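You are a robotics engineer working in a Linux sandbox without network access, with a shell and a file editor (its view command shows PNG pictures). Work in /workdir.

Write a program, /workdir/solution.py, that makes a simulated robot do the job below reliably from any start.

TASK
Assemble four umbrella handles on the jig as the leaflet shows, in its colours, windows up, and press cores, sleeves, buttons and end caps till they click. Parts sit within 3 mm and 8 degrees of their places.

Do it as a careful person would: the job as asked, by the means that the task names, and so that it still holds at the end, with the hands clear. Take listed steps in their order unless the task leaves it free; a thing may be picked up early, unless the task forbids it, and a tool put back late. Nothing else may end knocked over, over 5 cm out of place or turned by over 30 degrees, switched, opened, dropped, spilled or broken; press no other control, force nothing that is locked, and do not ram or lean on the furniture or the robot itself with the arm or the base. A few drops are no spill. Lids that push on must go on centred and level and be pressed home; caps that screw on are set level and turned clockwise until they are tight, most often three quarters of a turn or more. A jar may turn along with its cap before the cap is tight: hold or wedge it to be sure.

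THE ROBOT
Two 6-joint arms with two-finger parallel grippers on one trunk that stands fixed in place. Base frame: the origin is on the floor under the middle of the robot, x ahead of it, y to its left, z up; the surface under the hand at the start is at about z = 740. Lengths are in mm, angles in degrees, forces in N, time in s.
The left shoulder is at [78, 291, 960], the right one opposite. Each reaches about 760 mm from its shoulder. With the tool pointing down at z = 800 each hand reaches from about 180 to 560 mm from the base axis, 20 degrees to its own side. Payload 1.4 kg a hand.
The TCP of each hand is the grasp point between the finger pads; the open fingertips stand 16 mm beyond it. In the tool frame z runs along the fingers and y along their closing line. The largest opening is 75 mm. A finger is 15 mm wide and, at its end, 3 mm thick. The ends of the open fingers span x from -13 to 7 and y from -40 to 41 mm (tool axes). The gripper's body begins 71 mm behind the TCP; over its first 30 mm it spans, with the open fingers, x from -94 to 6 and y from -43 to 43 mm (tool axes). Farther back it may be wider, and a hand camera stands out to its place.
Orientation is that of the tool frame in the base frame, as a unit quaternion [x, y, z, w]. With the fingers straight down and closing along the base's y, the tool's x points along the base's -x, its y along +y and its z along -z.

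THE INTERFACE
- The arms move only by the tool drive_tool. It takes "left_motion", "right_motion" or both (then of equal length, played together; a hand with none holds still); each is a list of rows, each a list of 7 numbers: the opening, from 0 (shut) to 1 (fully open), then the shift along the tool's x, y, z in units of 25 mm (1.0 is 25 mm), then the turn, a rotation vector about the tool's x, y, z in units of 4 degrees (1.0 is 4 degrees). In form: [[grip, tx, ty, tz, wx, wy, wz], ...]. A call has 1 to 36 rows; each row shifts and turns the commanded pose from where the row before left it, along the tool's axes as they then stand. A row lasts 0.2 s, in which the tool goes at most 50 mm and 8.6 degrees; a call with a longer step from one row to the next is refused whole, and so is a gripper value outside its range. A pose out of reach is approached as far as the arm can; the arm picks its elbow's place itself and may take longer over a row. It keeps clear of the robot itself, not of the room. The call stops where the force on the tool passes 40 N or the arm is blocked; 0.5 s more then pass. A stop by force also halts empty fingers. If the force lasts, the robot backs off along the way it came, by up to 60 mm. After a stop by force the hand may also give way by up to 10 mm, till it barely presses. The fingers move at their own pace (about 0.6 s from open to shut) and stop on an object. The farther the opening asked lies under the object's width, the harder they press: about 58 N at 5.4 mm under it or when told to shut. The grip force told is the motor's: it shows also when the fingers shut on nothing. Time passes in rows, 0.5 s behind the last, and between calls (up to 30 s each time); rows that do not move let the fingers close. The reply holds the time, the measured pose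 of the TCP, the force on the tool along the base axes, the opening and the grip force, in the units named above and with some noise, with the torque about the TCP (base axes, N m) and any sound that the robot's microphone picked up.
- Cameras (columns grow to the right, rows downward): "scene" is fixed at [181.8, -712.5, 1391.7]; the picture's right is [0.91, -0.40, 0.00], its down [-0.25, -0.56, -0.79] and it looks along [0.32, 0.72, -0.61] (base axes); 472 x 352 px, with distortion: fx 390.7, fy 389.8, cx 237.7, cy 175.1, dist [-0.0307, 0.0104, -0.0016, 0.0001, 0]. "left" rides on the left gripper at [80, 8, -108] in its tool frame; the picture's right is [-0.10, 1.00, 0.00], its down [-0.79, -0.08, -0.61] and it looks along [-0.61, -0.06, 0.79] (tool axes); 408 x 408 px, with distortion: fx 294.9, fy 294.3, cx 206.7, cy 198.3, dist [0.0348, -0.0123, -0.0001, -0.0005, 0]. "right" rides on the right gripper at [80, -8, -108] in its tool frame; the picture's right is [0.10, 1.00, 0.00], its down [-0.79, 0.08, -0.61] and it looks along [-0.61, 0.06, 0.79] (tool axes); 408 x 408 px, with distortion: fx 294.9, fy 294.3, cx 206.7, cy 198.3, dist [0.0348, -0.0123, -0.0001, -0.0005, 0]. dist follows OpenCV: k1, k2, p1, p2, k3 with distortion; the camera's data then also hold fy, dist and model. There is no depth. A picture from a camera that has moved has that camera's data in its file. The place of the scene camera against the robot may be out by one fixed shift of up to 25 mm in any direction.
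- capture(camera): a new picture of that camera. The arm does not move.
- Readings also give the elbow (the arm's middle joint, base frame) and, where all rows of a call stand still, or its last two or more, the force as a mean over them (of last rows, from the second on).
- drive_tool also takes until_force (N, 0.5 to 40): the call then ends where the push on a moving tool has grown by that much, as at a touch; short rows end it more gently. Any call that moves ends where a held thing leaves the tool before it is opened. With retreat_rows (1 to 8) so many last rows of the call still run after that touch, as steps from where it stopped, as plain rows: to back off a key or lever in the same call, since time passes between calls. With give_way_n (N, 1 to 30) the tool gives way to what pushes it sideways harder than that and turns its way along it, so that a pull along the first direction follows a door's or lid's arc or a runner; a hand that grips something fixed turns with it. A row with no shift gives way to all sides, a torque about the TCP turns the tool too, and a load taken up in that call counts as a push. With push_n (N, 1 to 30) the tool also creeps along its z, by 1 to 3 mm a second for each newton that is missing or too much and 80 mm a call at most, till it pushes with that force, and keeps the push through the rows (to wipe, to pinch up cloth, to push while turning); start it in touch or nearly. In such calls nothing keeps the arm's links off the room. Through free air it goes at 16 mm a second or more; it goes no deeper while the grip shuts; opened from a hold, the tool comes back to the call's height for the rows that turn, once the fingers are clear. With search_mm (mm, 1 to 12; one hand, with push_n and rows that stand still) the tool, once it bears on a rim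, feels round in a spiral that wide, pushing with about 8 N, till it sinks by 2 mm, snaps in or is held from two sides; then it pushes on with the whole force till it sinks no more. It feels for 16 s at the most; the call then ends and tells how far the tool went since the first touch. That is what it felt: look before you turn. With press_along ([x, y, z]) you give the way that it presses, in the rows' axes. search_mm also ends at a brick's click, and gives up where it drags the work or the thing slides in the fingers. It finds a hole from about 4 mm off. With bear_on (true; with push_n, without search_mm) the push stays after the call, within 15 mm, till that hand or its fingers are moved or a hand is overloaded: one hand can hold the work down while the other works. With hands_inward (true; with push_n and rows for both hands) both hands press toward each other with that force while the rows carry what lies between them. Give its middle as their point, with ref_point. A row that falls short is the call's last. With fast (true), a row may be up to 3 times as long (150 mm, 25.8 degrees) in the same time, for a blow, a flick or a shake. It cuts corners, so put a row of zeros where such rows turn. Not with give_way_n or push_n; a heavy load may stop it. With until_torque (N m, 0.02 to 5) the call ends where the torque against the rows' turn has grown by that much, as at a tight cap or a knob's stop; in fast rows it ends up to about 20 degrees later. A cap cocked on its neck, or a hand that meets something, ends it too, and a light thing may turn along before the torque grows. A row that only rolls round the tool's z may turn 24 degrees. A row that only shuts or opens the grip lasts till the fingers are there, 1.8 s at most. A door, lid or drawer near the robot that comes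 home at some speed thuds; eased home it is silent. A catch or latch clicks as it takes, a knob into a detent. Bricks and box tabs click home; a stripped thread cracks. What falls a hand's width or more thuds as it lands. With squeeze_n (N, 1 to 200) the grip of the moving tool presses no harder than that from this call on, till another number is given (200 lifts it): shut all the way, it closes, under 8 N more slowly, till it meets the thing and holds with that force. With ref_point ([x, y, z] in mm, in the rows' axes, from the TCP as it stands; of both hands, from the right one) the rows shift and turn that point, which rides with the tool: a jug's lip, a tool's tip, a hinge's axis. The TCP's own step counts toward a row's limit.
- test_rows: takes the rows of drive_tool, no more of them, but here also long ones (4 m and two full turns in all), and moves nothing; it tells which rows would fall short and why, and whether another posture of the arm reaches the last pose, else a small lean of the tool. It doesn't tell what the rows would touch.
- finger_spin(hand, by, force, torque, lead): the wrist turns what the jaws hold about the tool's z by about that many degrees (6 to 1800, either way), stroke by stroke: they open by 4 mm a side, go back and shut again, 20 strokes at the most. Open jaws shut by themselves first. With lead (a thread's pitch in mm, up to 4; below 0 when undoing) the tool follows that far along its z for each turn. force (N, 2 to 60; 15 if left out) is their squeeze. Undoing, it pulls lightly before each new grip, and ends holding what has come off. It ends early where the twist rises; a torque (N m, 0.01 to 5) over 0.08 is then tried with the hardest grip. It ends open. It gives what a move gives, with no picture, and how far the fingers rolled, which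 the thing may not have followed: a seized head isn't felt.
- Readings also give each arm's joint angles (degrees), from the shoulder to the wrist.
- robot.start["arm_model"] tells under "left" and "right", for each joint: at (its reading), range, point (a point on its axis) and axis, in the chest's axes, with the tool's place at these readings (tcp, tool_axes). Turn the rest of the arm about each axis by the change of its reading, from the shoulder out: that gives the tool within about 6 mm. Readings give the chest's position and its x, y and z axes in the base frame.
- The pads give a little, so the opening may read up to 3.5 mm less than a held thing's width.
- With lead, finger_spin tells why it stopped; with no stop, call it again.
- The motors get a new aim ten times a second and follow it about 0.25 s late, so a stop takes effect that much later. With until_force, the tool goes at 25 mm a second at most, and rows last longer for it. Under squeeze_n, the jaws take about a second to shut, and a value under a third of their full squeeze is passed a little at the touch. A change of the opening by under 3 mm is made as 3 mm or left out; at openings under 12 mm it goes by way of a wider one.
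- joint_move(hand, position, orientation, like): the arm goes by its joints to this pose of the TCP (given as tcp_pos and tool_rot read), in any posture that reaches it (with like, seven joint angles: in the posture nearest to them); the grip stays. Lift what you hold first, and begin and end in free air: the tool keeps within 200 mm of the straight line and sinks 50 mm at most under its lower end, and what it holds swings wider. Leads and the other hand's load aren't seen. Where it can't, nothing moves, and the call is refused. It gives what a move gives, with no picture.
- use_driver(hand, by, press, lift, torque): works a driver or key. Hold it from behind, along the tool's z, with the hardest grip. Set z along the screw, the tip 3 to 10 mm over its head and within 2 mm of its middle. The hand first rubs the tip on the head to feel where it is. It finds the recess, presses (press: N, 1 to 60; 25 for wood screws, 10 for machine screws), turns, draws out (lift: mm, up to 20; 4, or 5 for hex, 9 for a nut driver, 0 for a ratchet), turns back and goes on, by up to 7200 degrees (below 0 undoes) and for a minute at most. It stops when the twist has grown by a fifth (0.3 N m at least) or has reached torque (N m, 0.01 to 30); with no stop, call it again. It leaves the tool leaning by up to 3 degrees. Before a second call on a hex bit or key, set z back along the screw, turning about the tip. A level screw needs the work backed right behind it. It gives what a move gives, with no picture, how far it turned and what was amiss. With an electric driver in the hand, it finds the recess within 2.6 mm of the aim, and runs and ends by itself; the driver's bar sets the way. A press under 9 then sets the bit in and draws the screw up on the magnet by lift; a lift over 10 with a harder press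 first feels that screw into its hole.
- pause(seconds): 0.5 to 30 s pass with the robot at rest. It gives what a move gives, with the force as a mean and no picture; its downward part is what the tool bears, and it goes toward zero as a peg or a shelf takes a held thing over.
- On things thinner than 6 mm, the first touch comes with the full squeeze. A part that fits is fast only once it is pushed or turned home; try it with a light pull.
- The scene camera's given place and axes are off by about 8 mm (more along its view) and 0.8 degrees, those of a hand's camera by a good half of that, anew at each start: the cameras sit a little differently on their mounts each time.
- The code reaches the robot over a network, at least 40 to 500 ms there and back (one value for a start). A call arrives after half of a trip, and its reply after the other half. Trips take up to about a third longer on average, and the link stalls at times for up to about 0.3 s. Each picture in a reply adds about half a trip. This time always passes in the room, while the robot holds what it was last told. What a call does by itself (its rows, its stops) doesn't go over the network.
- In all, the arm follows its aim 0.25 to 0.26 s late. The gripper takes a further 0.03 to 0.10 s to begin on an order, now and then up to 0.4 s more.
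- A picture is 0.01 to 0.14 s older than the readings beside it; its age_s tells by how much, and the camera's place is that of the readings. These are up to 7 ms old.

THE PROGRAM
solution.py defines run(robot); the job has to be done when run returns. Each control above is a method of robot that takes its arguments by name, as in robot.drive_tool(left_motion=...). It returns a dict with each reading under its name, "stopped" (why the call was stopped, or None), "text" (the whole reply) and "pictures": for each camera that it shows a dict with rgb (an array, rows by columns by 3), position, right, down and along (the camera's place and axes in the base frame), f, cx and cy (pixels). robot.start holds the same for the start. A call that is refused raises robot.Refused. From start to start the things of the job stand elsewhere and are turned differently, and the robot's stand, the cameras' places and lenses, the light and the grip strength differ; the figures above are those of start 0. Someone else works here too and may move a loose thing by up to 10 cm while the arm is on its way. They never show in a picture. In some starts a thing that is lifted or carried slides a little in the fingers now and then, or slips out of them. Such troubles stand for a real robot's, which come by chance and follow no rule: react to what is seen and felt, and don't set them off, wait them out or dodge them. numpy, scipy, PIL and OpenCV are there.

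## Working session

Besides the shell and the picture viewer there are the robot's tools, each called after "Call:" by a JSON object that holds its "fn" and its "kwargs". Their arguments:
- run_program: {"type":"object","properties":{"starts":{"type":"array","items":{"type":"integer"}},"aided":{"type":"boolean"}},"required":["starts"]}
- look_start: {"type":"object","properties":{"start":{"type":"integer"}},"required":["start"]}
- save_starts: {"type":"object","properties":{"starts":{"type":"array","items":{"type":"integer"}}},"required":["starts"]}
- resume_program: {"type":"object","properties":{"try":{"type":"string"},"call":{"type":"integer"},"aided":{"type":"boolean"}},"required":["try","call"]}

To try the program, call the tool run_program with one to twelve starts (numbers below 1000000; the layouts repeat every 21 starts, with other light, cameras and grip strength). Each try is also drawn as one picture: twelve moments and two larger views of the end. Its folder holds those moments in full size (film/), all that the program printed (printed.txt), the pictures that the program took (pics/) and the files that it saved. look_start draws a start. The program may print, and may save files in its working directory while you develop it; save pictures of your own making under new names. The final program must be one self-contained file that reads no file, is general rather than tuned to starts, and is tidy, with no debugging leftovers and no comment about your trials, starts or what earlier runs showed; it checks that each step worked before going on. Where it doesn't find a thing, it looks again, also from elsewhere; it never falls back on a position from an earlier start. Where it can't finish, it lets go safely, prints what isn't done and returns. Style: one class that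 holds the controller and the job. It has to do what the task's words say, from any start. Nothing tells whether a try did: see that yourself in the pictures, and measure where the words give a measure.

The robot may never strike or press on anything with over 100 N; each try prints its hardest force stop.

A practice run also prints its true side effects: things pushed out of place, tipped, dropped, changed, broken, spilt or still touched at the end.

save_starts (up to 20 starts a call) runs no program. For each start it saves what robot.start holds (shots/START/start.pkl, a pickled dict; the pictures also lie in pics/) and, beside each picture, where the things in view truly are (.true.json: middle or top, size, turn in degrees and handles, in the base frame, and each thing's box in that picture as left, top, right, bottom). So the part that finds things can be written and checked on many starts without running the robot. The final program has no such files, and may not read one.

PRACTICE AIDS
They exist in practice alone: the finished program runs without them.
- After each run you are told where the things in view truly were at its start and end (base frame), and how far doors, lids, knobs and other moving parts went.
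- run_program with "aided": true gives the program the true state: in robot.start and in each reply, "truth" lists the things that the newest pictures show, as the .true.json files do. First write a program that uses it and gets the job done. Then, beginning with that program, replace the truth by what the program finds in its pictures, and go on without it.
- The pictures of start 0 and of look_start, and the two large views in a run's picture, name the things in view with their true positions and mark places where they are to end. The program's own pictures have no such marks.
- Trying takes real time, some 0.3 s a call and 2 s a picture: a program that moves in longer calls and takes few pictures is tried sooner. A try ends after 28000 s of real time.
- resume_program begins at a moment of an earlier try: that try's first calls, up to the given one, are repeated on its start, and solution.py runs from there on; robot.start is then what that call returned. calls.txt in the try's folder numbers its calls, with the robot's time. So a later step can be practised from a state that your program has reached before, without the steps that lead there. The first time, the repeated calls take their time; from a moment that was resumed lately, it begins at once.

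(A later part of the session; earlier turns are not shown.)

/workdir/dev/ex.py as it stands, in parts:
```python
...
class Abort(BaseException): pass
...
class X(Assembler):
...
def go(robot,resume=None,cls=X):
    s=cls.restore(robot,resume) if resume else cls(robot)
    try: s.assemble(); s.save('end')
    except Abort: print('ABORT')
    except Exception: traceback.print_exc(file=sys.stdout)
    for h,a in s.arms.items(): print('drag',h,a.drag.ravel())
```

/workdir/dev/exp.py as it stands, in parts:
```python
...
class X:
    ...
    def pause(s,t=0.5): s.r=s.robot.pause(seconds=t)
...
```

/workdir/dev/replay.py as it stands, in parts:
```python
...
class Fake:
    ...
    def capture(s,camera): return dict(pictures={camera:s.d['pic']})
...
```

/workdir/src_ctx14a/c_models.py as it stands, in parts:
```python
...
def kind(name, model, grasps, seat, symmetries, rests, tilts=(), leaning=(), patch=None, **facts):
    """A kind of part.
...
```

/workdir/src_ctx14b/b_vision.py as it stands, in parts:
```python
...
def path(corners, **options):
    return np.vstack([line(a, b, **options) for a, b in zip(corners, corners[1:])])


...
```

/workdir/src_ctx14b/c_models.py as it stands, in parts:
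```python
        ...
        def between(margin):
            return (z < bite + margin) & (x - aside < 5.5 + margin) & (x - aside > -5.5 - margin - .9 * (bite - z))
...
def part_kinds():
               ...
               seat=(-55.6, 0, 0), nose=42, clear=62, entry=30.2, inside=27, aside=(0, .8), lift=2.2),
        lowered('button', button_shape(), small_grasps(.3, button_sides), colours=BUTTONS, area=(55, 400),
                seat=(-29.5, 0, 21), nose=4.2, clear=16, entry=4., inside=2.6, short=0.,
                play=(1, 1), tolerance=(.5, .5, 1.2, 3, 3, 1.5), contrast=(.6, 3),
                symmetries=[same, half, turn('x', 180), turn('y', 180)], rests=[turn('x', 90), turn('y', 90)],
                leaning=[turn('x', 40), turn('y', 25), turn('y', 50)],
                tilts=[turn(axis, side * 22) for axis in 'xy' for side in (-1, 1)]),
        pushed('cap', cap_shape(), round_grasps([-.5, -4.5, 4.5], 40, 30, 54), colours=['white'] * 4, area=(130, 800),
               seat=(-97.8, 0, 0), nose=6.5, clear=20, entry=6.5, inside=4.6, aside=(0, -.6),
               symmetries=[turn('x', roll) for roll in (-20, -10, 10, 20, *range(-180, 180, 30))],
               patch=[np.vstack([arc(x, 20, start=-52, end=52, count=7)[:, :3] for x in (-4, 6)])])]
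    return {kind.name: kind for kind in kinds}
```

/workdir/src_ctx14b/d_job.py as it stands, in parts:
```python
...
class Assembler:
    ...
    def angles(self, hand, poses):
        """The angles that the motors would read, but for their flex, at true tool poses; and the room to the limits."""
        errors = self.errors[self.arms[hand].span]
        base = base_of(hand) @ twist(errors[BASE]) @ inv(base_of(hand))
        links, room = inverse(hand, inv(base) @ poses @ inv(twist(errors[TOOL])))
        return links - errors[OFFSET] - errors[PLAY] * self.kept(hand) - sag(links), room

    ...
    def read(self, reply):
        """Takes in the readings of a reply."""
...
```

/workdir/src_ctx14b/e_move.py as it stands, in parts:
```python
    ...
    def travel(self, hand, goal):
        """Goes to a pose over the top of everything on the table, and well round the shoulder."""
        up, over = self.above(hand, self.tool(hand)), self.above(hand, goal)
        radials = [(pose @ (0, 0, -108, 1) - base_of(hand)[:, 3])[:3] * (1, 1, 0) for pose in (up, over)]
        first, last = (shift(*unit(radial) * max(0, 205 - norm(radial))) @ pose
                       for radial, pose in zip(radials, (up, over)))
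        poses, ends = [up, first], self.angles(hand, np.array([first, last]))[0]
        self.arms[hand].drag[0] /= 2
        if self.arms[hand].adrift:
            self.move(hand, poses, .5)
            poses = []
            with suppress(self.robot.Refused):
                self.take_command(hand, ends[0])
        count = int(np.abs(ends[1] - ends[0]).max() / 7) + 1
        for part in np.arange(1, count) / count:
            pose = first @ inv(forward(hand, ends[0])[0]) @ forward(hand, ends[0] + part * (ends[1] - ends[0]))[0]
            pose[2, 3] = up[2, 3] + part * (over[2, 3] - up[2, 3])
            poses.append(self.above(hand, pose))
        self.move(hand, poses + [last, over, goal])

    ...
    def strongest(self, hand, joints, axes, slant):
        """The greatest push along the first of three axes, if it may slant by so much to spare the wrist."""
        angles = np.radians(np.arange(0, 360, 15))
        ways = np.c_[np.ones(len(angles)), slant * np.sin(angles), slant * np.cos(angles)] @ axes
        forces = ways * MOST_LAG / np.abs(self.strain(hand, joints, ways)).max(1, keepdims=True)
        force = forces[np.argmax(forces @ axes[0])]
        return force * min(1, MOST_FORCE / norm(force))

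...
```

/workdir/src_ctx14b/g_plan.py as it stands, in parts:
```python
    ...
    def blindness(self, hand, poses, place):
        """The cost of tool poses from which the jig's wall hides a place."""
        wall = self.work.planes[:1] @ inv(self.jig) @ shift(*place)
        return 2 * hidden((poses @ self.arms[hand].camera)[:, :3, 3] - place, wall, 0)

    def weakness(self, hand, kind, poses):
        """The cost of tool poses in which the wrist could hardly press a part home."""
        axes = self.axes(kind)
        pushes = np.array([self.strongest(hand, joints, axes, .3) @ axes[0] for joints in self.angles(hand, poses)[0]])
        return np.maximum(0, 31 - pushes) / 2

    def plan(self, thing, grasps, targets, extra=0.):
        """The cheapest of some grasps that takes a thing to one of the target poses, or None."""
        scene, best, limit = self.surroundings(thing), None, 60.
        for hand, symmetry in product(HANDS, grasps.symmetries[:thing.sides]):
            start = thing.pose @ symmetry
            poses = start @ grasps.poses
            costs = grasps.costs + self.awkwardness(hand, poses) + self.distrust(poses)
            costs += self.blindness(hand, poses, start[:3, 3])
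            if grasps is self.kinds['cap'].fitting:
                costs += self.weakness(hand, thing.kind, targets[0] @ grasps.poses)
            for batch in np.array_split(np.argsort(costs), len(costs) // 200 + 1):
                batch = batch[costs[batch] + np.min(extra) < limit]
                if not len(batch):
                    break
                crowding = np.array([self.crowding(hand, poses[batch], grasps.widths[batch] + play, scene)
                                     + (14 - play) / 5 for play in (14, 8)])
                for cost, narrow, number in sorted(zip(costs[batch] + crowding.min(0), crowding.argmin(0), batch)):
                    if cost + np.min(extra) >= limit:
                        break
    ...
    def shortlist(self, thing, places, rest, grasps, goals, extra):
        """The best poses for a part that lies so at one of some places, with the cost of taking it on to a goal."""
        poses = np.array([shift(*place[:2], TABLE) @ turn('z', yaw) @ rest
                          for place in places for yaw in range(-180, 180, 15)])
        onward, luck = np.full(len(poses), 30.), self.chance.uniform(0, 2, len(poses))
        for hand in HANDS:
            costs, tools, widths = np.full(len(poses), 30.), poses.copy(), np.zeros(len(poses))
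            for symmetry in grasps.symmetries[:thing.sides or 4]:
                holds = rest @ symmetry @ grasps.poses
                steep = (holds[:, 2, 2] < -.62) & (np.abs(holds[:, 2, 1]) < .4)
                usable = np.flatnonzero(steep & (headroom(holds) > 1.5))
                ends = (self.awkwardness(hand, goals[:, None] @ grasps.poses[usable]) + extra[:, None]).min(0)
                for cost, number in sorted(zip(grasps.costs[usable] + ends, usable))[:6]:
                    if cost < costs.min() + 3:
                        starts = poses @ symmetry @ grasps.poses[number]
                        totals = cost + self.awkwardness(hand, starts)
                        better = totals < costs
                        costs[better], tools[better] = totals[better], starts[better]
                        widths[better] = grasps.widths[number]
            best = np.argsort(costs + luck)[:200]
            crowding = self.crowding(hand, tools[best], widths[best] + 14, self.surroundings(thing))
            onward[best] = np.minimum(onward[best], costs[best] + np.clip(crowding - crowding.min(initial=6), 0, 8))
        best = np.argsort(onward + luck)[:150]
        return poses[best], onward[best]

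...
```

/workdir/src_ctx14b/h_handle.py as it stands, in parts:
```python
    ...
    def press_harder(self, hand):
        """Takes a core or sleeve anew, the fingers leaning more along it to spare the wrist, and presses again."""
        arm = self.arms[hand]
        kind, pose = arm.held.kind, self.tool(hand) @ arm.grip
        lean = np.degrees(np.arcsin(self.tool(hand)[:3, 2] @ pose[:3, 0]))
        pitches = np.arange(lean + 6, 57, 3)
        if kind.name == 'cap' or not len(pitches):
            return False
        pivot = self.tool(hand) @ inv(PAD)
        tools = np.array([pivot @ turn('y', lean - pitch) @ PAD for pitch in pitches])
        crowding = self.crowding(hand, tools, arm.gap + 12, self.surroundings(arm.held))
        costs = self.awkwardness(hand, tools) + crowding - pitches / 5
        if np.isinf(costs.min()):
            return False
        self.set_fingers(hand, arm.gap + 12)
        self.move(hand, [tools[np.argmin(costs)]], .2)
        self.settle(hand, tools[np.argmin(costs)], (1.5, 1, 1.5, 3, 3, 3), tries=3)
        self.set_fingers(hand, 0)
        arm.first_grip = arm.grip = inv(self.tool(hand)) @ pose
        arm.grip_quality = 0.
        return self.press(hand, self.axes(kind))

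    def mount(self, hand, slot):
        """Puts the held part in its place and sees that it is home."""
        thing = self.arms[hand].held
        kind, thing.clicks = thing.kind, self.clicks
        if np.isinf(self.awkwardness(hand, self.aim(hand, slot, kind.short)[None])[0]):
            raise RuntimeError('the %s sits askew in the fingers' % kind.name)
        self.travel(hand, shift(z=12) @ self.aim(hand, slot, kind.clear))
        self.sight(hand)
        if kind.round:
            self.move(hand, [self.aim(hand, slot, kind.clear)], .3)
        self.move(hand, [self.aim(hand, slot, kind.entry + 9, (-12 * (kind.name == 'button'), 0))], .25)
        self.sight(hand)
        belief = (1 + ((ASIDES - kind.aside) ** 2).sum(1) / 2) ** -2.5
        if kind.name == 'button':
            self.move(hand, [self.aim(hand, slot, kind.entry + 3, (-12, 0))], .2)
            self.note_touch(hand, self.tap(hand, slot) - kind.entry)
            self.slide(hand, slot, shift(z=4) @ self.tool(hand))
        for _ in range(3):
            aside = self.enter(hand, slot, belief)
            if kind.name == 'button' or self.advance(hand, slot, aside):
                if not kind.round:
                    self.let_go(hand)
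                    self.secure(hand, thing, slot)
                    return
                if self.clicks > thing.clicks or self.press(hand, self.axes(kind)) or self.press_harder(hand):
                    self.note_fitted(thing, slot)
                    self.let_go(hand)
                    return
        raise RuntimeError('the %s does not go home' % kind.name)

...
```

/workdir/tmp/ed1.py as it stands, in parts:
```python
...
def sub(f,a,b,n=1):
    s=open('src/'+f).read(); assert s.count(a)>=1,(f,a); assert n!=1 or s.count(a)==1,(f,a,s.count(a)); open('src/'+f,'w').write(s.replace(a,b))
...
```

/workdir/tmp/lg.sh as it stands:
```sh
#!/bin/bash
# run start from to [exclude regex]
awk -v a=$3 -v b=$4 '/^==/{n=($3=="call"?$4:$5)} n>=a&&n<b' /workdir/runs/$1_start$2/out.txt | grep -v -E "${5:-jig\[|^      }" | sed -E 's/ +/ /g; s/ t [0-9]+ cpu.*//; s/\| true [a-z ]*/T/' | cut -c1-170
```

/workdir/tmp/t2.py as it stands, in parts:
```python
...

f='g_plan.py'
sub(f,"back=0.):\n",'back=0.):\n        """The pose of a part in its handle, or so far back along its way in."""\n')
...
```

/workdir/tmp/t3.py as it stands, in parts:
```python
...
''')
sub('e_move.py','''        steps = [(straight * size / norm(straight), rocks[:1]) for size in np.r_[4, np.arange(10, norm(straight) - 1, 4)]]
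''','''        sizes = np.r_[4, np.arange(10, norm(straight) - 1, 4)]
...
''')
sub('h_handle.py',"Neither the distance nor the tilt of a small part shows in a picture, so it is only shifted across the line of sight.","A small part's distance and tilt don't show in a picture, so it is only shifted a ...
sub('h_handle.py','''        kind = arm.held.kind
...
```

Call:
{"fn": "resume_program", "kwargs": {"try": "048_start229", "call": 173, "aided": true}}

```text
start 229: the program ran to its end; ended at 371 s after 2 calls; force stops 0; side effects: hj peg0 is still touched; hj core0 is still touched; picture: runs/051_start229/film.png
truly, at the start (base frame, mm): beige catch middle [443.0, -175.0, 751.0], turned 82.0 degrees; beige catch middle [487.0, 118.0, 761.0], turned 116.0 degrees; beige catch middle [629.0, -374.0, 753.0], turned 14.0 degrees; beige catch middle [397.0, 122.0, 753.0], turned 5.0 degrees; sprung core middle [346.0, -110.0, 767.0], turned -180.0 degrees; sprung core middle [346.0, -172.0, 767.0], turned -180.0 degrees; sprung core middle [347.0, -234.0, 767.0], turned -180.0 degrees; sprung core middle [347.0, -296.0, 767.0], turned -180.0 degrees; black grip sleeve middle [349.0, 391.0, 770.0], turned 172.0 degrees; blue grip sleeve middle [365.0, 514.0, 770.0], turned 172.0 degrees; pink grip sleeve middle [357.0, 452.0, 770.0], turned 172.0 degrees; teal grip sleeve middle [340.0, 329.0, 770.0], turned 172.0 degrees; red button middle [316.0, 18.0, 744.0], turned -128.0 degrees; white button middle [378.0, -378.0, 744.0], turned 36.0 degrees; black button middle [459.0, 29.0, 752.0], turned 143.0 degrees; yellow button middle [259.0, -56.0, 744.0], turned -48.0 degrees
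truly, at the end (base frame, mm): beige catch middle [443.0, -175.0, 751.0], turned 82.0 degrees; beige catch middle [470.0, 527.0, 753.0], turned -180.0 degrees; beige catch middle [629.0, -374.0, 753.0], turned 14.0 degrees; beige catch middle [397.0, 122.0, 753.0], turned 5.0 degrees; sprung core middle [455.0, 244.0, 761.0], turned 153.0 degrees; sprung core middle [346.0, -172.0, 767.0], turned 180.0 degrees; sprung core middle [347.0, -234.0, 767.0], turned 180.0 degrees; sprung core middle [347.0, -296.0, 767.0], turned 180.0 degrees; black grip sleeve middle [349.0, 391.0, 770.0], turned 172.0 degrees; blue grip sleeve middle [365.0, 514.0, 770.0], turned 172.0 degrees; pink grip sleeve middle [357.0, 452.0, 770.0], turned 172.0 degrees; teal grip sleeve middle [340.0, 329.0, 770.0], turned 172.0 degrees; red button middle [316.0, 18.0, 744.0], turned -128.0 degrees; white button middle [378.0, -378.0, 744.0], turned 36.0 degrees; black button middle [358.0, 251.0, 744.0], turned -135.0 degrees; yellow button middle [259.0, -56.0, 744.0], turned -48.0 degrees
time_s: 369.4
left_tcp_pos: [492.9, 241.2, 777.9]
left_tool_rot: [-0.029, 0.889, -0.027, 0.456]
left_force: [-26.2, -0.8, -1.4]
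left_wrist_torque: [-0.05, 0.05, 0.08]
left_finger_gap: 7.4
left_grasp_force: 52.1
left_joint angles: [9.1, 32.5, 0.0, 136.5, -43.0, 96.2, 9.7]
left_elbow: [220.2, 274.0, 1183.1]
right_tcp_pos: [293.3, -409.5, 948.4]
right_tool_rot: [0.196, 0.981, 0.006, 0.004]
right_force: [-5.0, 2.6, -3.0]
right_wrist_torque: [0.05, -0.05, 0.09]
right_finger_gap: 74.9
right_grasp_force: 0.1
right_joint angles: [-25.2, 6.7, 0.0, 104.6, 68.4, 89.2, -2.6]
right_elbow: [106.0, -322.1, 1222.0]
left joints allow a turn about the tool's z of: [120.0, -100.0]
chest position: [-0.1, 0.1, 960.0]
chest axes: [[1.0, 0.0, 0.0004], [0.0, 1.0, 0.0], [-0.0004, 0.0, 1.0]]
[{'name': 'sprung core', 'centre': [455.0, 244.0, 761.0], 'size': [34.0, 34.0, 54.0], 'yaw': 153.0, 'tilt': 134, 'foot_top_z': [725.0, 796.0]}]
[{'name': 'sprung core', 'centre': [455.0, 244.0, 761.0], 'size': [34.0, 34.0, 54.0], 'yaw': 153.0, 'tilt': 134, 'foot_top_z': [725.0, 796.0]}]
```

```bash
cd /workdir && grep -n "def listen" -A8 src/d_job.py; grep "press\[" runs/048_start229/out.txt; grep -c heard runs/048_start229/out.txt;  grep heard runs/048_start229/out.txt | tr '\n' ' '
```

```text
143:    def listen(self, reply):
144-        """Counts the click in a reply, if there is one."""
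145-        self.clicks += 'snap' in str(reply.get('heard'))
146-        return reply
147-
148-    def read(self, reply):
149-        """Takes in the readings of a reply."""
150-        for hand, arm in self.arms.items():
151-            joints = np.delete(reply[hand + '_joint angles'], 2)
  press[161] False of 20.2 [ 0.36  0.91 -0.28]
  press[176] False of 28.2 [0.65 0.13 0.1 ]
  press[239] True of 21.6 [ 1.35 -1.47 -0.82]
  press[315] True of 21.2 [ 1.42 -0.16 -0.34]
  press[361] True of 28.9 [ 1.93 -0.36  0.36]
  press[411] True of 24.7 [2.27 1.09 0.26]
  press[706] True of 19.8 [ 1.6   0.33 -0.6 ]
  press[753] True of 20.6 [1.75 1.13 0.14]
  press[800] True of 22.1 [ 2.07  0.91 -0.42]
  press[844] True of 24.0 [ 1.56  0.56 -0.3 ]
  press[897] True of 42.0 [ 0.01  0.29 -2.27]
  press[979] True of 42.0 [ 0.44 -0.64 -2.71]
  press[1036] True of 42.0 [-0.05 -0.49 -2.53]
  press[1101] True of 42.0 [ 0.11 -0.83 -1.72]
  press[1147] True of 25.4 [1.94 0.69 1.61]
  press[1181] True of 24.6 [ 1.45 -0.02  0.52]
  press[1224] True of 24.9 [1.88 0.55 0.6 ]
  press[1263] True of 27.7 [ 0.91 -0.83  0.86]
16
   [238] REPLY heard: snap    [314] REPLY heard: snap    [360] REPLY heard: snap    [410] REPLY heard: snap    [705] REPLY heard: snap    [752] REPLY heard: snap    [799] REPLY heard: snap    [843] REPLY heard: snap    [896] REPLY heard: snap    [978] REPLY heard: snap    [1035] REPLY heard: snap    [1100] REPLY heard: snap    [1146] REPLY heard: snap    [1180] REPLY heard: snap    [1223] REPLY heard: snap    [1262] REPLY heard: snap 
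```

```bash
cd /workdir && cat > solution.py <<'EOF'
def run(robot):
    for i in range(4):
        r=robot.capture(camera='left')
        print(r['time_s'] if 'time_s' in r else '',[t for t in r['truth'] if 'core' in t['name'] and t['centre'][1]>150])
        robot.pause(seconds=2)
EOF
for r in 041_start86 041_start94 032_start82; do grep -A4 "press\[1[0-9][0-9]\] False" runs/$r/out.txt | cut -c1-150; done
```

```text
  press[122] False at [23.24  5.23 -9.06] of 20.4 [0.25 2.65 0.38]
   settle 0.47 in 1 
   [133] REPLY heard: snap
  press[134] True at [27.52 -0.   -0.  ] of 27.8 [2.09 1.08 0.19]
  MOUNTED core 0 clicks 1
  press[196] False at [25.12  7.99 -7.99] of 21.0 [0.44 0.46 0.23]
   settle 0.80 in 1 
   [207] REPLY heard: snap
  press[208] True at [28.57  2.14 -3.71] of 25.4 [2.81 1.22 0.88]
  MOUNTED core 0 clicks 1
  press[153] False at [23.1  5.2 -9. ] of 20.4 [ 0.05 -0.68 -0.34]
   settle 0.89 in 1 
   [166] REPLY heard: snap
  press[167] True at [ 38.79   3.01 -11.24] of 27.8 [3.05 0.27 0.49]
  MOUNTED core 0 clicks 1
```

Call:
{"fn": "resume_program", "kwargs": {"try": "048_start229", "call": 162, "aided": true}}

```text
start 229: the program ran to its end; ended at 362 s after 8 calls; force stops 0; side effects: hj core0 is still touched; picture: runs/052_start229/film.png
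truly, at the start (base frame, mm): beige catch middle [443.0, -175.0, 751.0], turned 82.0 degrees; beige catch middle [487.0, 118.0, 761.0], turned 116.0 degrees; beige catch middle [629.0, -374.0, 753.0], turned 14.0 degrees; beige catch middle [397.0, 122.0, 753.0], turned 5.0 degrees; sprung core middle [346.0, -110.0, 767.0], turned -180.0 degrees; sprung core middle [346.0, -172.0, 767.0], turned -180.0 degrees; sprung core middle [347.0, -234.0, 767.0], turned -180.0 degrees; sprung core middle [347.0, -296.0, 767.0], turned -180.0 degrees; black grip sleeve middle [349.0, 391.0, 770.0], turned 172.0 degrees; blue grip sleeve middle [365.0, 514.0, 770.0], turned 172.0 degrees; pink grip sleeve middle [357.0, 452.0, 770.0], turned 172.0 degrees; teal grip sleeve middle [340.0, 329.0, 770.0], turned 172.0 degrees; red button middle [316.0, 18.0, 744.0], turned -128.0 degrees; white button middle [378.0, -378.0, 744.0], turned 36.0 degrees; black button middle [459.0, 29.0, 752.0], turned 143.0 degrees; yellow button middle [259.0, -56.0, 744.0], turned -48.0 degrees
truly, at the end (base frame, mm): beige catch middle [443.0, -175.0, 751.0], turned 82.0 degrees; beige catch middle [470.0, 527.0, 753.0], turned -180.0 degrees; beige catch middle [629.0, -374.0, 753.0], turned 14.0 degrees; beige catch middle [397.0, 122.0, 753.0], turned 5.0 degrees; sprung core middle [461.0, 243.0, 763.0], turned 151.0 degrees; sprung core middle [346.0, -172.0, 767.0], turned 180.0 degrees; sprung core middle [347.0, -234.0, 767.0], turned 180.0 degrees; sprung core middle [347.0, -296.0, 767.0], turned 180.0 degrees; black grip sleeve middle [349.0, 391.0, 770.0], turned 172.0 degrees; blue grip sleeve middle [365.0, 514.0, 770.0], turned 172.0 degrees; pink grip sleeve middle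 [357.0, 452.0, 770.0], turned 172.0 degrees; teal grip sleeve middle [340.0, 329.0, 770.0], turned 172.0 degrees; red button middle [316.0, 18.0, 744.0], turned -128.0 degrees; white button middle [378.0, -378.0, 744.0], turned 36.0 degrees; black button middle [358.0, 251.0, 744.0], turned -135.0 degrees; yellow button middle [259.0, -56.0, 744.0], turned -48.0 degrees
 [{'name': 'sprung core', 'centre': [461.0, 243.0, 763.0], 'size': [34.0, 34.0, 54.0], 'yaw': 151.0, 'tilt': 125, 'foot_top_z': [729.0, 797.0]}]
 [{'name': 'sprung core', 'centre': [461.0, 243.0, 763.0], 'size': [34.0, 34.0, 54.0], 'yaw': 151.0, 'tilt': 125, 'foot_top_z': [729.0, 797.0]}]
 [{'name': 'sprung core', 'centre': [461.0, 243.0, 763.0], 'size': [34.0, 34.0, 54.0], 'yaw': 151.0, 'tilt': 125, 'foot_top_z': [729.0, 797.0]}]
 [{'name': 'sprung core', 'centre': [461.0, 243.0, 763.0], 'size': [34.0, 34.0, 54.0], 'yaw': 151.0, 'tilt': 125, 'foot_top_z': [729.0, 797.0]}]
```

```bash
cd /workdir && grep -n "def round_grasps" -A14 src/c_models.py; cat > tmp/b2.py <<'EOF'
import glob,re,collections,numpy as np
R=collections.defaultdict(list)
for f in sorted(glob.glob('runs/048_*/out.txt')+glob.glob('runs/041_*/out.txt')+glob.glob('runs/032_*/out.txt')):
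    for blk in open(f).read().split('\n== ')[1:]:
        k=blk.split()[0]
        if k!='core': continue
        m=re.search(r'pick\[(\d+)\] (\w+) cost (\S+) w \S+ open \S+ \[([^\]]*)\]',blk); mo=re.search(r'mount\[(\d+)\]',blk); e=re.search(r'entered\[(\d+)\]',blk); p=re.search(r'press\[(\d+)\] (\w+) .*?of (\S+)',blk)
        if m and mo and e:
            R[-round(float(m.group(4).split()[4]))].append((int(e.group(1))-int(mo.group(1)),float(p.group(3)) if p else 0,int(blk.split()[1]),p and p.group(2)))
for p in sorted(R):
    a=R[p]; print(p,len(a),'calls to enter mean %.1f max %d'%(np.mean([x[0] for x in a]),max(x[0] for x in a)),'capacity by slot',[np.round(np.mean([x[1] for x in a if x[2]==s and x[1]] or [0]),1) for s in range(4)],'fails',sum(x[3]=='False' for x in a))
EOF
python tmp/b2.py
```

```text
161:def round_grasps(stations, width, best_pitch, most_pitch):
162-    """Grasps across a round part, best at the first station; a row ends with whether it can go on the jig so."""
163-    leans, pitches = range(-180, 180, 10), range(-24, most_pitch + 19, 6)
164-    for station, lean, pitch, flip in product(stations, leans, pitches, (0, 180)):
165-        pose = shift(station) @ turn('x', lean) @ turn('z', flip) @ turn('y', -pitch) @ DOWN @ PAD
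166-        cost = ((pitch - best_pitch) / 18) ** 2 + abs(station - stations[0])
167-        yield pose, width, cost, abs(lean) <= 30 and pitch <= most_pitch and station <= stations[0] and not flip
168-
169-
170-def pinch(rotation, point):
171-    """The tool's pose that puts the middle of the fingertips' lower edge at a point, and no corner below it."""
172-    slope = np.clip(-rotation[2, 0] / .35, -1, 1)
173-    position = point - apply(rotation, (.5 + 2.5 * slope, 0, 15 - 1.5 * abs(slope)))
174-    position[2] = point[2] - apply(rotation, [(-5, 0, 16), (6, 0, 16)])[:, 2].min()
175-    return shift(*position) @ rotation
0 11 calls to enter mean 14.1 max 19 capacity by slot [np.float64(20.7), np.float64(21.4), np.float64(24.8), np.float64(23.8)] fails 0
6 12 calls to enter mean 15.6 max 31 capacity by slot [np.float64(20.0), np.float64(25.8), np.float64(25.5), np.float64(23.1)] fails 0
12 11 calls to enter mean 14.6 max 19 capacity by slot [np.float64(21.2), np.float64(27.7), np.float64(24.3), np.float64(22.1)] fails 0
18 15 calls to enter mean 15.3 max 18 capacity by slot [np.float64(20.9), np.float64(23.6), np.float64(25.7), np.float64(22.8)] fails 0
24 62 calls to enter mean 14.5 max 26 capacity by slot [np.float64(20.8), np.float64(26.3), np.float64(25.4), np.float64(23.8)] fails 4
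30 15 calls to enter mean 17.1 max 30 capacity by slot [np.float64(22.9), np.float64(27.7), np.float64(28.6), np.float64(0.0)] fails 0
36 14 calls to enter mean 19.0 max 60 capacity by slot [np.float64(23.0), np.float64(27.4), np.float64(0.0), np.float64(0.0)] fails 0
42 5 calls to enter mean 18.8 max 33 capacity by slot [np.float64(36.0), np.float64(32.9), np.float64(0.0), np.float64(0.0)] fails 0
```

```bash
cd /workdir && bash tmp/lg.sh 048 228 79 207 'jig\[' | cut -c1-170 | head -70
```

```text
== clear call 79
 inspect[79+5] beige catch (504 9 761) yaw 132 tilt 1 s0.93 -> (504 9 761) yaw 133 tilt 1 s0.86 T(504 10 761) yaw 133.0 tilt 0
 stage? beige catch (504 9 761) yaw 133 tilt 1 s0.86 direct None
 pick[84] left cost 1.2 w 17.2 open 31.2 [ 0. 10.8 20.4 -37.5 -37.5 -84.2] tool [ 17. -46. 41.]
 locate[87] catch True [ 0.33 -0.15 0.18 -1.9 -0.71 -0.39] T(504 10 761) yaw 133.0 tilt 0
 locate[89] catch True [-0.14 0.17 -0.52 1.87 -0.26 -0.13] T(504 10 761) yaw 133.0 tilt 0
 locate[91] catch True [-0.28 -0.4 -0.09 -0.12 0.07 -0.04] T(504 10 761) yaw 133.0 tilt 0
 settle 0.68 in 4 
 grip[98] gap 15.9 Q 0.66 [-0.26 0.41 0.59 -0.98 0.55 -0.31] 
 settle 0.43 in 1 
 STAGED beige catch (363 143 753) yaw 120 tilt 0 s0.86 call 105
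 inspect[105+5] yellow button (559 -64 745) yaw -12 tilt 86 s0.93 -> (566 -66 745) yaw -11 tilt 91 s0.62 T(560 -65 744) yaw -11.0 tilt 0
 stage? yellow button (566 -66 745) yaw -11 tilt 91 s0.62 direct None
 pick[110] right cost 15.5 w 8.4 open 22.4 [ -0.5 13. -0. -89.2 -14.1 14.1] tool [ -1. -17. -11.]
 locate[112] button hidden [ 0. 0. 0. 0. -0. 0.] | no truth near
 locate[114] button hidden [ 0. 0. 0. 0. -0. 0.] | no truth near
 locate[116] button hidden [ 0. 0. 0. 0. -0. 0.] | no truth near
 settle 9.77 in 6 [ 9.27 -5.6 -1.18 1.91 3.11 -0.47]
Trying again: the fingers do not get round the button
 in pick < shift_aside < clear_jig < persist call 122
== clear call 124
 inspect[124+4] yellow button (566 -66 745) yaw -11 tilt 91 s0.62 -> (560 -65 745) yaw -4 tilt 90 s0.62 T(560 -65 744) yaw -11.0 tilt 0
 stage? yellow button (560 -65 745) yaw -4 tilt 90 s0.62 direct None
 pick[128] right cost 23.1 w 8.3 open 22.3 [ 0.4 15.9 4.1 -73.6 -4.8 12.7] tool [ 15. -11. 2.]
 locate[130] button hidden [ 0. 0. 0. -0. 0. 0.] | no truth near
 locate[132] button hidden [ 0. 0. 0. -0. 0. 0.] | no truth near
 locate[134] button hidden [ 0. 0. 0. -0. 0. 0.] | no truth near
 settle 2.22 in 6 [ 1.65 1.28 0.6 -2.06 0.95 0.28]
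Trying again: the fingers missed the button
 in pick < shift_aside < clear_jig < persist call 143
== clear call 145
 inspect[145+4] yellow button (560 -65 745) yaw -4 tilt 90 s0.62 -> (563 -63 745) yaw -12 tilt 87 s0.68 T(560 -64 744) yaw -14.0 tilt 0
 stage? yellow button (563 -63 745) yaw -12 tilt 87 s0.68 direct None
 pick[149] right cost 25.1 w 13.7 open 21.7 [ 1.2 15. 5.6 -64.8 -11.7 -19.8] tool [ 22. 4. -33.]
 locate[151] button hidden [-0. 0. -0. -0. -0. 0.] | no truth near
 locate[153] button hidden [-0. 0. -0. -0. -0. 0.] | no truth near
 locate[155] button hidden [-0. 0. -0. -0. -0. 0.] | no truth near
 settle 66.12 in 0 [-5.81 4.62 52.61 -1.4 -1.77 -1.69]
Trying again: the fingers do not get round the button
 in pick < shift_aside < clear_jig < persist call 155
== clear call 157
 inspect[157+4] yellow button (563 -63 745) yaw -12 tilt 87 s0.68 -> (565 -63 744) yaw -23 tilt 2 s0.74 T(560 -64 744) yaw -14.0 tilt 0
 stage? yellow button (565 -63 744) yaw -23 tilt 2 s0.74 direct None
 pick[161] right cost 19.0 w 10.4 open 24.4 [ 2.3 -3.1 15.9 12.3 -4.6 4.6] tool [ 10. -8. -18.]
 locate[163] button hidden [-0. 0. 0. 0. 0. 0.] | no truth near
 locate[165] button hidden [-0. 0. 0. 0. 0. 0.] | no truth near
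 locate[167] button hidden [-0. 0. 0. 0. 0. 0.] | no truth near
 settle 2.79 in 6 [ 2.46 -1.32 -0.97 1.01 1.05 -0.08]
Trying again: the fingers missed the button
 in pick < shift_aside < clear_jig < persist call 176
== clear call 178
 inspect[178+8] yellow button (565 -63 744) yaw -23 tilt 2 s0.74 -> (573 -38 745) yaw -32 tilt 92 s0.71 T(570 -39 746) yaw -31.0 tilt 90
 stage? yellow button (573 -38 745) yaw -32 tilt 92 s0.71 direct None
 pick[186] right cost 18.8 w 14.9 open 28.9 [ -2.4 -16.1 -2. 95. -42.6 7.5] tool [ 1. -21. -0.]
 locate[188] button hidden [ 0. 0. 0. 0. -0. -0.] | no truth near
 locate[190] button hidden [ 0. 0. 0. 0. -0. -0.] | no truth near
 locate[192] button hidden [ 0. 0. 0. 0. -0. -0.] | no truth near
 settle 1.45 in 6 
 grip[201] gap 7.3 Q 0.15 [-0.81 0.16 0. -0.07 0.23 -0.14] 
 settle 0.49 in 1 
 STAGED yellow button (281 63 746) yaw 88 tilt 90 s0.71 call 208
```

```bash
cd /workdir && bash tmp/lg.sh 048 228 868 1240 'jig\[|grip\[|slide|nudge|touch' | cut -c1-170 | head -150
```

```text
== button 1 call 868
 inspect[868+5] white button (577 -370 743) yaw -31 tilt 2 s0.85 -> (577 -372 743) yaw -33 tilt 2 s0.83 T(572 -374 744) yaw -33.0 tilt 0
 pick[873] right cost 3.4 w 11.2 open 25.2 [ -5.3 0. 16.8 0. -35. 0. ] tool [-12. -34. -32.]
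 locate[875] button True [-1.65 -2.42 -0.2 0.24 3.33 0.99] T(572 -374 744) yaw -33.0 tilt 0
 locate[877] button True [ 0.09 -2.18 -0.7 0.68 0.97 1.14] T(572 -374 744) yaw -33.0 tilt 0
 locate[879] button True [-0.19 0.4 -0.22 0.47 1.2 0.92] T(572 -374 744) yaw -33.0 tilt 0
 floor -1.28
 settle 0.67 in 3 
 mount[886]
Trying again: the button sits askew in the fingers
 in mount < fit_part < persist call 886
 settle 0.65 in 0 
== button 1 call 896
 inspect[896+4] white button (439 -452 744) yaw -30 tilt 0 s0.83 -> (435 -447 743) yaw -33 tilt 3 s0.89 T(433 -447 744) yaw -32.0 tilt 0
 pick[900] right cost 3.2 w 11.2 open 25.2 [ -5.3 0. 16.8 0. -35. 0. ] tool [-12. -31. -31.]
 locate[902] button True [1.97 0.09 0.66 0.86 1.37 1.38] T(433 -447 744) yaw -32.0 tilt 0
 locate[904] button True [ 0.32 -1.43 -1.05 1.18 0.73 -0.21] T(433 -447 744) yaw -32.0 tilt 0
 locate[906] button True [ 0.42 -0.79 -1.05 0.68 0.42 0.88] T(433 -447 744) yaw -32.0 tilt 0
 floor -1.06
 settle 0.99 in 3 
 mount[913]
 settle 0.78 in 3 
 settle 0.45 in 1 
 entered[929] [0. 0.]
 settle 1.01 in 3 
 poke [1.26 2.35 0.15] T(494 109 804) yaw -1.0 tilt 2 at [495.42 111.28 808. ]
 press[949] False of 42.0 [ 4.07 -3.36 -4.74]
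 settle 0.83 in 3 
 poke [ 2.33 2.58 -0.97] T(493 108 804) yaw 1.0 tilt 2 at [495.42 111.28 807.99]
 [967] REPLY stopped in row 2 (right hand): the arm was blocked (hand on something outside); the commanded pose is now the measured one
 press[968] False of 42.0 [-0.88 -0.9 -1.75]
 stage? white button (495 111 802) yaw 0 tilt 180 s0.89 direct None
 pick[970] left cost 8.6 w 16.3 open 30.3 [ 0. 5.1 -14.1 -117.6 -117.6 -18.6] tool [-14. 14. 89.]
 locate[977] button hidden [-0. 0. 0. -0. 0. -0.] T(493 108 804) yaw 0.0 tilt 2
 locate[979] button hidden [-0. 0. 0. -0. 0. -0.] T(493 108 804) yaw 0.0 tilt 2
 locate[981] button hidden [-0. 0. 0. -0. 0. -0.] T(493 108 804) yaw 0.0 tilt 2
 settle 0.68 in 3 
 settle 0.51 in 1 
 STAGED white button (390 464 748) yaw 148 tilt 90 s0.89 call 995
 BUTTON[932] True None
 MOUNTED button 1 clicks 9
== button 1 call 995
 inspect[995+4] white button (390 464 748) yaw 148 tilt 90 s0.89 -> (389 457 745) yaw 145 tilt 87 s0.67 T(388 458 746) yaw -32.0 tilt 90
 stage? white button (389 457 745) yaw 145 tilt 87 s0.67 direct None
 pick[999] left cost 4.3 w 16.3 open 30.3 [ 0. 14.1 5.1 -55.8 -55.8 -76.9] tool [-7. 14. 55.]
 locate[1001] button True [ 0.44 -0.3 0.76 1.99 0.58 -0.43] T(388 458 746) yaw -32.0 tilt 90
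 locate[1003] button True [-0.03 -0.17 -0.43 0.43 -0.12 0.39] T(388 458 746) yaw -32.0 tilt 90
 locate[1005] button True [-0.23 -0.65 0.28 1.2 0.91 -0.5 ] T(388 458 746) yaw -32.0 tilt 90
 settle 0.33 in 1 
 settle 0.63 in 1 
 STAGED white button (389 466 746) yaw 149 tilt 1 s0.67 call 1016
== button 1 call 1016
 inspect[1016+4] white button (389 466 746) yaw 149 tilt 1 s0.67 -> (386 455 745) yaw 153 tilt 90 s0.61 T(385 455 746) yaw -27.0 tilt 90
 stage? white button (386 455 745) yaw 153 tilt 90 s0.61 direct None
 pick[1020] left cost 4.6 w 16.3 open 30.3 [ 0. 14.1 5.1 -55.8 -55.8 -76.9] tool [-9. 17. 63.]
 locate[1022] button True [ 0.05 -0.37 -0.15 0.4 0.08 -0.02] T(385 455 746) yaw -27.0 tilt 90
 locate[1024] button True [ 1.09 0.43 0.76 -0.21 -2.56 -0.37] T(385 455 746) yaw -27.0 tilt 90
 locate[1026] button True [-1.28 -0.48 -0.51 0.23 0.62 1.55] T(385 455 746) yaw -27.0 tilt 90
 settle 0.74 in 4 
 settle 1.00 in 0 
 STAGED white button (437 465 744) yaw 135 tilt 1 s0.61 call 1039
== button 1 call 1039
 inspect[1039+4] white button (437 465 744) yaw 135 tilt 1 s0.61 -> (433 462 744) yaw 132 tilt 3 s0.86 T(434 462 744) yaw -49.0 tilt 0
 pick[1043] left cost 0.1 w 11.2 open 25.2 [ -0.8 0. 17.1 0. -10. 0. ] tool [ -6. -7. -48.]
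 locate[1045] button True [ 1. 0.65 1.85 -0.76 2.55 -3.04] T(434 462 744) yaw -49.0 tilt 0
 locate[1047] button True [ 0.49 -0.71 -1.96 -1.62 -1.75 0.94] T(434 462 744) yaw -49.0 tilt 0
 locate[1049] button True [ 0.58 0.15 -0.75 -1.42 -0.79 -0.19] T(434 462 744) yaw -49.0 tilt 0
 floor 1.26
 settle 0.98 in 4 
 mount[1057]
 settle 2.67 in 4 [-1.28 0.34 0.34 -0.13 0.12 0.08]
 settle 3.81 in 4 [ 1.82 -0.55 -0.06 -0.39 -0.51 0.02]
 entered[1077] [0. 0.]
 settle 0.74 in 1 
 poke [0.23 1.56 0.57] T(494 109 804) yaw 0.0 tilt 5 at [495.48 111.14 807.98]
 [1090] REPLY heard: snap
 press[1091] True of 42.0 [-0.3 -2.36 -1.52]
 settle 0.38 in 3 
 BUTTON[1080] True 1
 MOUNTED button 1 clicks 10
== button 2 call 1103
 inspect[1103+5] black button (456 -316 762) yaw -10 tilt 47 s0.89 -> (460 -317 755) yaw -11 tilt 4 s0.73 T(459 -317 754) yaw -12.0 tilt 0
 pick[1108] right cost 0.8 w 11.2 open 25.2 [ -1.9 0. 17.4 0. -20. 0. ] tool [ -4. -17. -10.]
 locate[1110] button True [ 0.63 0.72 0.06 1.74 -0. -1.37] T(459 -317 754) yaw -12.0 tilt 0
 locate[1112] button True [-1.12 -1.48 0.66 -0.36 0.11 -0.19] T(459 -317 754) yaw -12.0 tilt 0
 locate[1114] button hidden [ 0. -0. 0. 0. 0. -0.] T(459 -317 754) yaw -12.0 tilt 0
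 floor 0.00
 settle 6.55 in 6 [-2.56 0.92 4.89 -0.21 -0.52 -0.07]
Trying again: the fingers missed the button
 in pick < fit_part < persist call 1123
== button 2 call 1125
 inspect[1125+4] black button (460 -318 756) yaw -12 tilt 3 s0.73 -> (465 -301 758) yaw -17 tilt 42 s0.65 T(464 -301 754) yaw -16.0 tilt 0
 stage? black button (465 -301 758) yaw -17 tilt 42 s0.65 direct None
 pick[1129] right cost 13.8 w 14.9 open 28.9 [-1.5 -8.3 8.9 41.7 2.1 8.5] tool [ 1. 5. -10.]
 locate[1131] button True [-0.03 -2.52 -0.61 1.67 -4.55 2.78] T(464 -301 754) yaw -16.0 tilt 0
 locate[1133] button True [ 0.26 1.85 -0.39 -0.89 1. -0.75] T(464 -301 754) yaw -16.0 tilt 0
 locate[1135] button True [ 0.32 0.95 0.11 0.22 -0.56 0.11] T(464 -301 754) yaw -16.0 tilt 0
 settle 4.81 in 6 [ 1.39 -0.26 3.72 0.42 0.66 -0.33]
Trying again: the fingers missed the button
 in pick < shift_aside < fit_part < persist call 1144
== button 2 call 1146
 inspect[1146+4] black button (465 -301 758) yaw -12 tilt 41 s0.65 -> (465 -299 756) yaw -12 tilt 40 s0.72 T(464 -301 754) yaw -14.0 tilt 0
 stage? black button (465 -299 756) yaw -12 tilt 40 s0.72 direct None
 pick[1150] right cost 15.6 w 13.1 open 27.1 [ -3.3 -8.8 11. 37.7 -26.1 -8.9] tool [ -4. -28. -11.]
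 locate[1152] button False [ 0. -0. 0. 0. -0. 0.] T(464 -301 754) yaw -14.0 tilt 0
Trying again: the button is not where it was seen
 in pick < shift_aside < fit_part < persist call 1152
== button 2 call 1154
 inspect[1154+4] black button (465 -299 756) yaw -12 tilt 40 s0.72 -> (464 -301 756) yaw -12 tilt 39 s0.77 T(464 -301 754) yaw -14.0 tilt 0
 stage? black button (464 -301 756) yaw -12 tilt 39 s0.77 direct None
 pick[1158] right cost 17.3 w 13.1 open 27.1 [ -3.4 6.7 9.3 -33.8 -47.8 16.7] tool [ -3. -50. -11.]
 locate[1160] button False [ 0. -0. 0. 0. -0. -0.] T(464 -301 754) yaw -14.0 tilt 0
Trying again: the button is not where it was seen
 in pick < shift_aside < fit_part < persist call 1160
== button 2 call 1162
 inspect[1162+4] black button (464 -301 756) yaw -12 tilt 39 s0.77 -> (465 -303 755) yaw -15 tilt 41 s0.71 T(464 -301 754) yaw -14.0 tilt 0
 stage? black button (465 -303 755) yaw -15 tilt 41 s0.71 direct None
 pick[1166] right cost 19.0 w 14.4 open 28.4 [ -0.2 7.2 12. -30.8 -4.2 -4.3] tool [ 9. -5. -20.]
 locate[1168] button True [ 0.07 1.9 -1.63 -0.25 0.44 1.35] T(464 -301 754) yaw -14.0 tilt 0
 locate[1170] button True [ 0.8 -0.98 -1.32 -0.19 -0.27 1.5 ] T(464 -301 754) yaw -14.0 tilt 0
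 locate[1172] button True [-0.19 1.32 -0.15 -0.94 0.41 -0.45] T(464 -301 754) yaw -14.0 tilt 0
 settle 12.43 in 6 [-1.81 2.51 9.66 -0.4 -0.09 -0.37]
Trying again: the fingers do not get round the button
 in pick < shift_aside < fit_part < persist call 1178
== button 2 call 1180
 inspect[1180+4] black button (467 -299 754) yaw -13 tilt 39 s0.71 -> (466 -299 755) yaw -14 tilt 40 s0.75 T(464 -301 754) yaw -14.0 tilt 0
 stage? black button (466 -299 755) yaw -14 tilt 40 s0.75 direct None
 pick[1184] right cost 17.0 w 18.5 open 32.5 [ 0.6 -7.1 12. 31.2 -6.1 24.5] tool [-8. 3. 11.]
 locate[1186] button True [ 1.27 1.03 -0.7 -1.15 1.47 -2.14] T(464 -301 754) yaw -14.0 tilt 0
 locate[1188] button True [ 1.23 -0.31 -1.18 -0.95 0.05 -0.98] T(464 -301 754) yaw -14.0 tilt 0
 locate[1190] button True [ 0.57 0.44 -1.27 -1.62 -1.92 0.54] T(464 -301 754) yaw -14.0 tilt 0
 settle 14.08 in 6 [-3.83 -1.04 10.93 -0.12 -0.58 0.68]
Trying again: the fingers do not get round the button
 in pick < shift_aside < fit_part < persist call 1196
== button 2 call 1198
 inspect[1198+4] black button (468 -301 752) yaw -15 tilt 44 s0.75 -> (464 -299 757) yaw -15 tilt 23 s0.72 T(464 -301 754) yaw -14.0 tilt 0
 stage? black button (464 -299 757) yaw -15 tilt 23 s0.72 direct right 12.2
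 pick[1202] right cost 12.2 w 11.2 open 19.2 [ -1.9 0. 17.4 0. -20. 0. ] tool [ -4. -43. -15.]
 locate[1204] button True [-4.25 0.12 0.51 0.64 0.03 0.3 ] T(464 -301 754) yaw -14.0 tilt 0
 locate[1206] button hidden [-0. 0. 0. 0. 0. 0.] T(464 -301 754) yaw -14.0 tilt 0
 locate[1208] button hidden [-0. 0. 0. 0. 0. 0.] T(464 -301 754) yaw -14.0 tilt 0
 floor -1.44
 settle 0.92 in 6 
Trying again: the fingers missed the button
 in pick < fit_part < persist call 1217
== button 2 call 1219
 inspect[1219+4] black button (465 -299 755) yaw -15 tilt 23 s0.72 -> (464 -302 755) yaw -11 tilt 39 s0.73 T(464 -301 754) yaw -14.0 tilt 0
 stage? black button (464 -302 755) yaw -11 tilt 39 s0.73 direct None
 pick[1223] right cost 19.8 w 17.9 open 25.9 [ -1.8 7. 10.2 -31.9 -17.3 28. ] tool [ 3. -26. 9.]
 locate[1225] button True [ 1.94 0.06 0.52 -2.81 -1.89 -2.84] T(464 -301 754) yaw -14.0 tilt 0
```

```bash
cd /workdir && cat > tmp/e15.py <<'EOF'
import sys; sys.path.insert(0,'tmp')
from ed1 import *
between('g_plan.py','    def weakness(','    def plan(','''    def weakness(self, hand, kind, grasps, seat):
        """The cost of the fitting grasps with which the wrist could hardly press a tight part home."""
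        if grasps is not kind.fitting or not kind.tightness:
            return np.zeros(len(grasps.costs))
        axes, postures = self.axes(kind), self.angles(hand, seat @ grasps.poses)[0]
        pushes = np.array([self.strongest(hand, joints, axes, .3) @ axes[0] for joints in postures])
        return kind.tightness * np.maximum(0, 31 - pushes)

''')
sub('g_plan.py','''            costs += self.blindness(hand, poses, start[:3, 3])
            if grasps is self.kinds['cap'].fitting:
                costs += self.weakness(hand, thing.kind, targets[0] @ grasps.poses)
''','''            costs += self.blindness(hand, poses, start[:3, 3]) + self.weakness(hand, thing.kind, grasps, targets[0])
''')
sub('g_plan.py','''            costs, tools, widths = np.full(len(poses), 30.), poses.copy(), np.zeros(len(poses))
''','''            costs, tools, widths = np.full(len(poses), 30.), poses.copy(), np.zeros(len(poses))
            own = grasps.costs + self.weakness(hand, thing.kind, grasps, goals[0])
''')
sub('g_plan.py','sorted(zip(grasps.costs[usable] + ends, usable))','sorted(zip(own[usable] + ends, usable))')
sub('e_move.py','max(0, 205 - norm(radial))','max(0, 222 - norm(radial))')
sub('h_handle.py','''"""Takes a core or sleeve anew, the fingers leaning more along it to spare the wrist, and presses again."""''',
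 '''"""Takes a sleeve anew, the fingers leaning more along it to spare the wrist, and presses again.

        A core or cap would fall off if it were let go before it has clicked.
        """''')
sub('h_handle.py',"if kind.name == 'cap' or not len(pitches):","if kind.name != 'sleeve' or not len(pitches):")
sub('h_handle.py',"""        raise RuntimeError('the %s does not go home' % kind.name)""","""        kind.tightness = 1.
        raise RuntimeError('the %s does not go home' % kind.name)""")
EOF
cat tmp/ed1.py; python tmp/e15.py; sed -n 245,262p src/c_models.py; diff -r src src_ctx14b
```

```text
import re
def sub(f,a,b,n=1):
    s=open('src/'+f).read(); assert s.count(a)>=1,(f,a); assert n!=1 or s.count(a)==1,(f,a,s.count(a)); open('src/'+f,'w').write(s.replace(a,b))
def between(f,a,b,new):
    s=open('src/'+f).read(); i=s.index(a); j=s.index(b,i) if b else len(s); open('src/'+f,'w').write(s[:i]+new+s[j:])
def part_kind(name, model, grasps, seat, symmetries, rests=(), tilts=(), leaning=(), patch=None, **facts):
    """A kind of part.

    It goes to its `seat` (from the peg's root) along `way`, `nose` first, with so much `play` to the sides and most
    easily a little `aside`.  It is clear of its mate `clear` before the seat, meets it at `entry`, is surely in it at
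    `inside`, rides in high by `lift` and is let go at `short`.  It lies turned by one of `rests`, or `leaning` on a
    rail; let go at one of `tilts`, it rights itself.  Its `patch` shows its colour, with an `area` within bounds.
    A `keyed` kind has to be rolled right.  Parts of an `upset` kind may lie flat or the wrong way round.
    """
    rows = list(grasps)
    rests, leaning, tilts = ([grounded(model, rotation) for rotation in turns]
                             for turns in ([np.eye(4), *rests], leaning, [np.eye(4), *tilts]))
    return Record(name=name, shape=model, seat=np.array(seat), rests=rests, leaning=leaning, tilts=tilts,
                  grasps=grasp_set([row[:3] for row in rows], symmetries),
                  fitting=grasp_set([row[:3] for row in rows if row[3]], symmetries),
                  patch=patch or model.solids, middle=patch[0].mean(0) if patch else np.zeros(3),
                  keyed=hasattr(model, 'mark'), upset=False, **facts)

diff -r src/e_move.py src_ctx14b/e_move.py
90c90
<         first, last = (shift(*unit(radial) * max(0, 222 - norm(radial))) @ pose
---
>         first, last = (shift(*unit(radial) * max(0, 205 - norm(radial))) @ pose
diff -r src/g_plan.py src_ctx14b/g_plan.py
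65,71c65,69
<     def weakness(self, hand, kind, grasps, seat):
<         """The cost of the fitting grasps with which the wrist could hardly press a tight part home."""
<         if grasps is not kind.fitting or not kind.tightness:
<             return np.zeros(len(grasps.costs))
<         axes, postures = self.axes(kind), self.angles(hand, seat @ grasps.poses)[0]
<         pushes = np.array([self.strongest(hand, joints, axes, .3) @ axes[0] for joints in postures])
<         return kind.tightness * np.maximum(0, 31 - pushes)
---
>     def weakness(self, hand, kind, poses):
>         """The cost of tool poses in which the wrist could hardly press a part home."""
>         axes = self.axes(kind)
>         pushes = np.array([self.strongest(hand, joints, axes, .3) @ axes[0] for joints in self.angles(hand, poses)[0]])
>         return np.maximum(0, 31 - pushes) / 2
80c78,80
<             costs += self.blindness(hand, poses, start[:3, 3]) + self.weakness(hand, thing.kind, grasps, targets[0])
---
>             costs += self.blindness(hand, poses, start[:3, 3])
>             if grasps is self.kinds['cap'].fitting:
>                 costs += self.weakness(hand, thing.kind, targets[0] @ grasps.poses)
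114d113
<             own = grasps.costs + self.weakness(hand, thing.kind, grasps, goals[0])
120c119
<                 for cost, number in sorted(zip(own[usable] + ends, usable))[:6]:
---
>                 for cost, number in sorted(zip(grasps.costs[usable] + ends, usable))[:6]:
diff -r src/h_handle.py src_ctx14b/h_handle.py
286,289c286
<         """Takes a sleeve anew, the fingers leaning more along it to spare the wrist, and presses again.
< 
<         A core or cap would fall off if it were let go before it has clicked.
<         """
---
>         """Takes a core or sleeve anew, the fingers leaning more along it to spare the wrist, and presses again."""
294c291
<         if kind.name != 'sleeve' or not len(pitches):
---
>         if kind.name == 'cap' or not len(pitches):
338d334
<         kind.tightness = 1.
```

```bash
cd /workdir && cat > tmp/e16.py <<'EOF'
import sys; sys.path.insert(0,'tmp')
from ed1 import *
sub('c_models.py',"leaning=(), patch=None, **facts):","leaning=(), patch=None, tightness=0., **facts):")
sub('c_models.py',"""may lie flat or the wrong way round.
""","""may lie flat or the wrong way round.
    The greater its `tightness`, the more it counts that a grasp lets the wrist press hard.
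""")
sub('c_models.py',"upset=False, **facts)","upset=False, tightness=tightness, **facts)")
sub('c_models.py',"inside=4.6, aside=(0, -.6),\n","inside=4.6, aside=(0, -.6), tightness=.5,\n")
EOF
python tmp/e16.py; python build.py; cat > solution.py <<'EOF'
import sys;sys.path.insert(0,'/workdir/dev')
from ex import *
class Y(X):
    def fit_part(s,kind,slot):
        if kind.name!='core': raise Abort()
        return X.fit_part(s,kind,slot)
def run(robot): go(robot,'/workdir/runs/048_start229/state_0124.pkl',Y)
EOF
```

```text
(no output)
```

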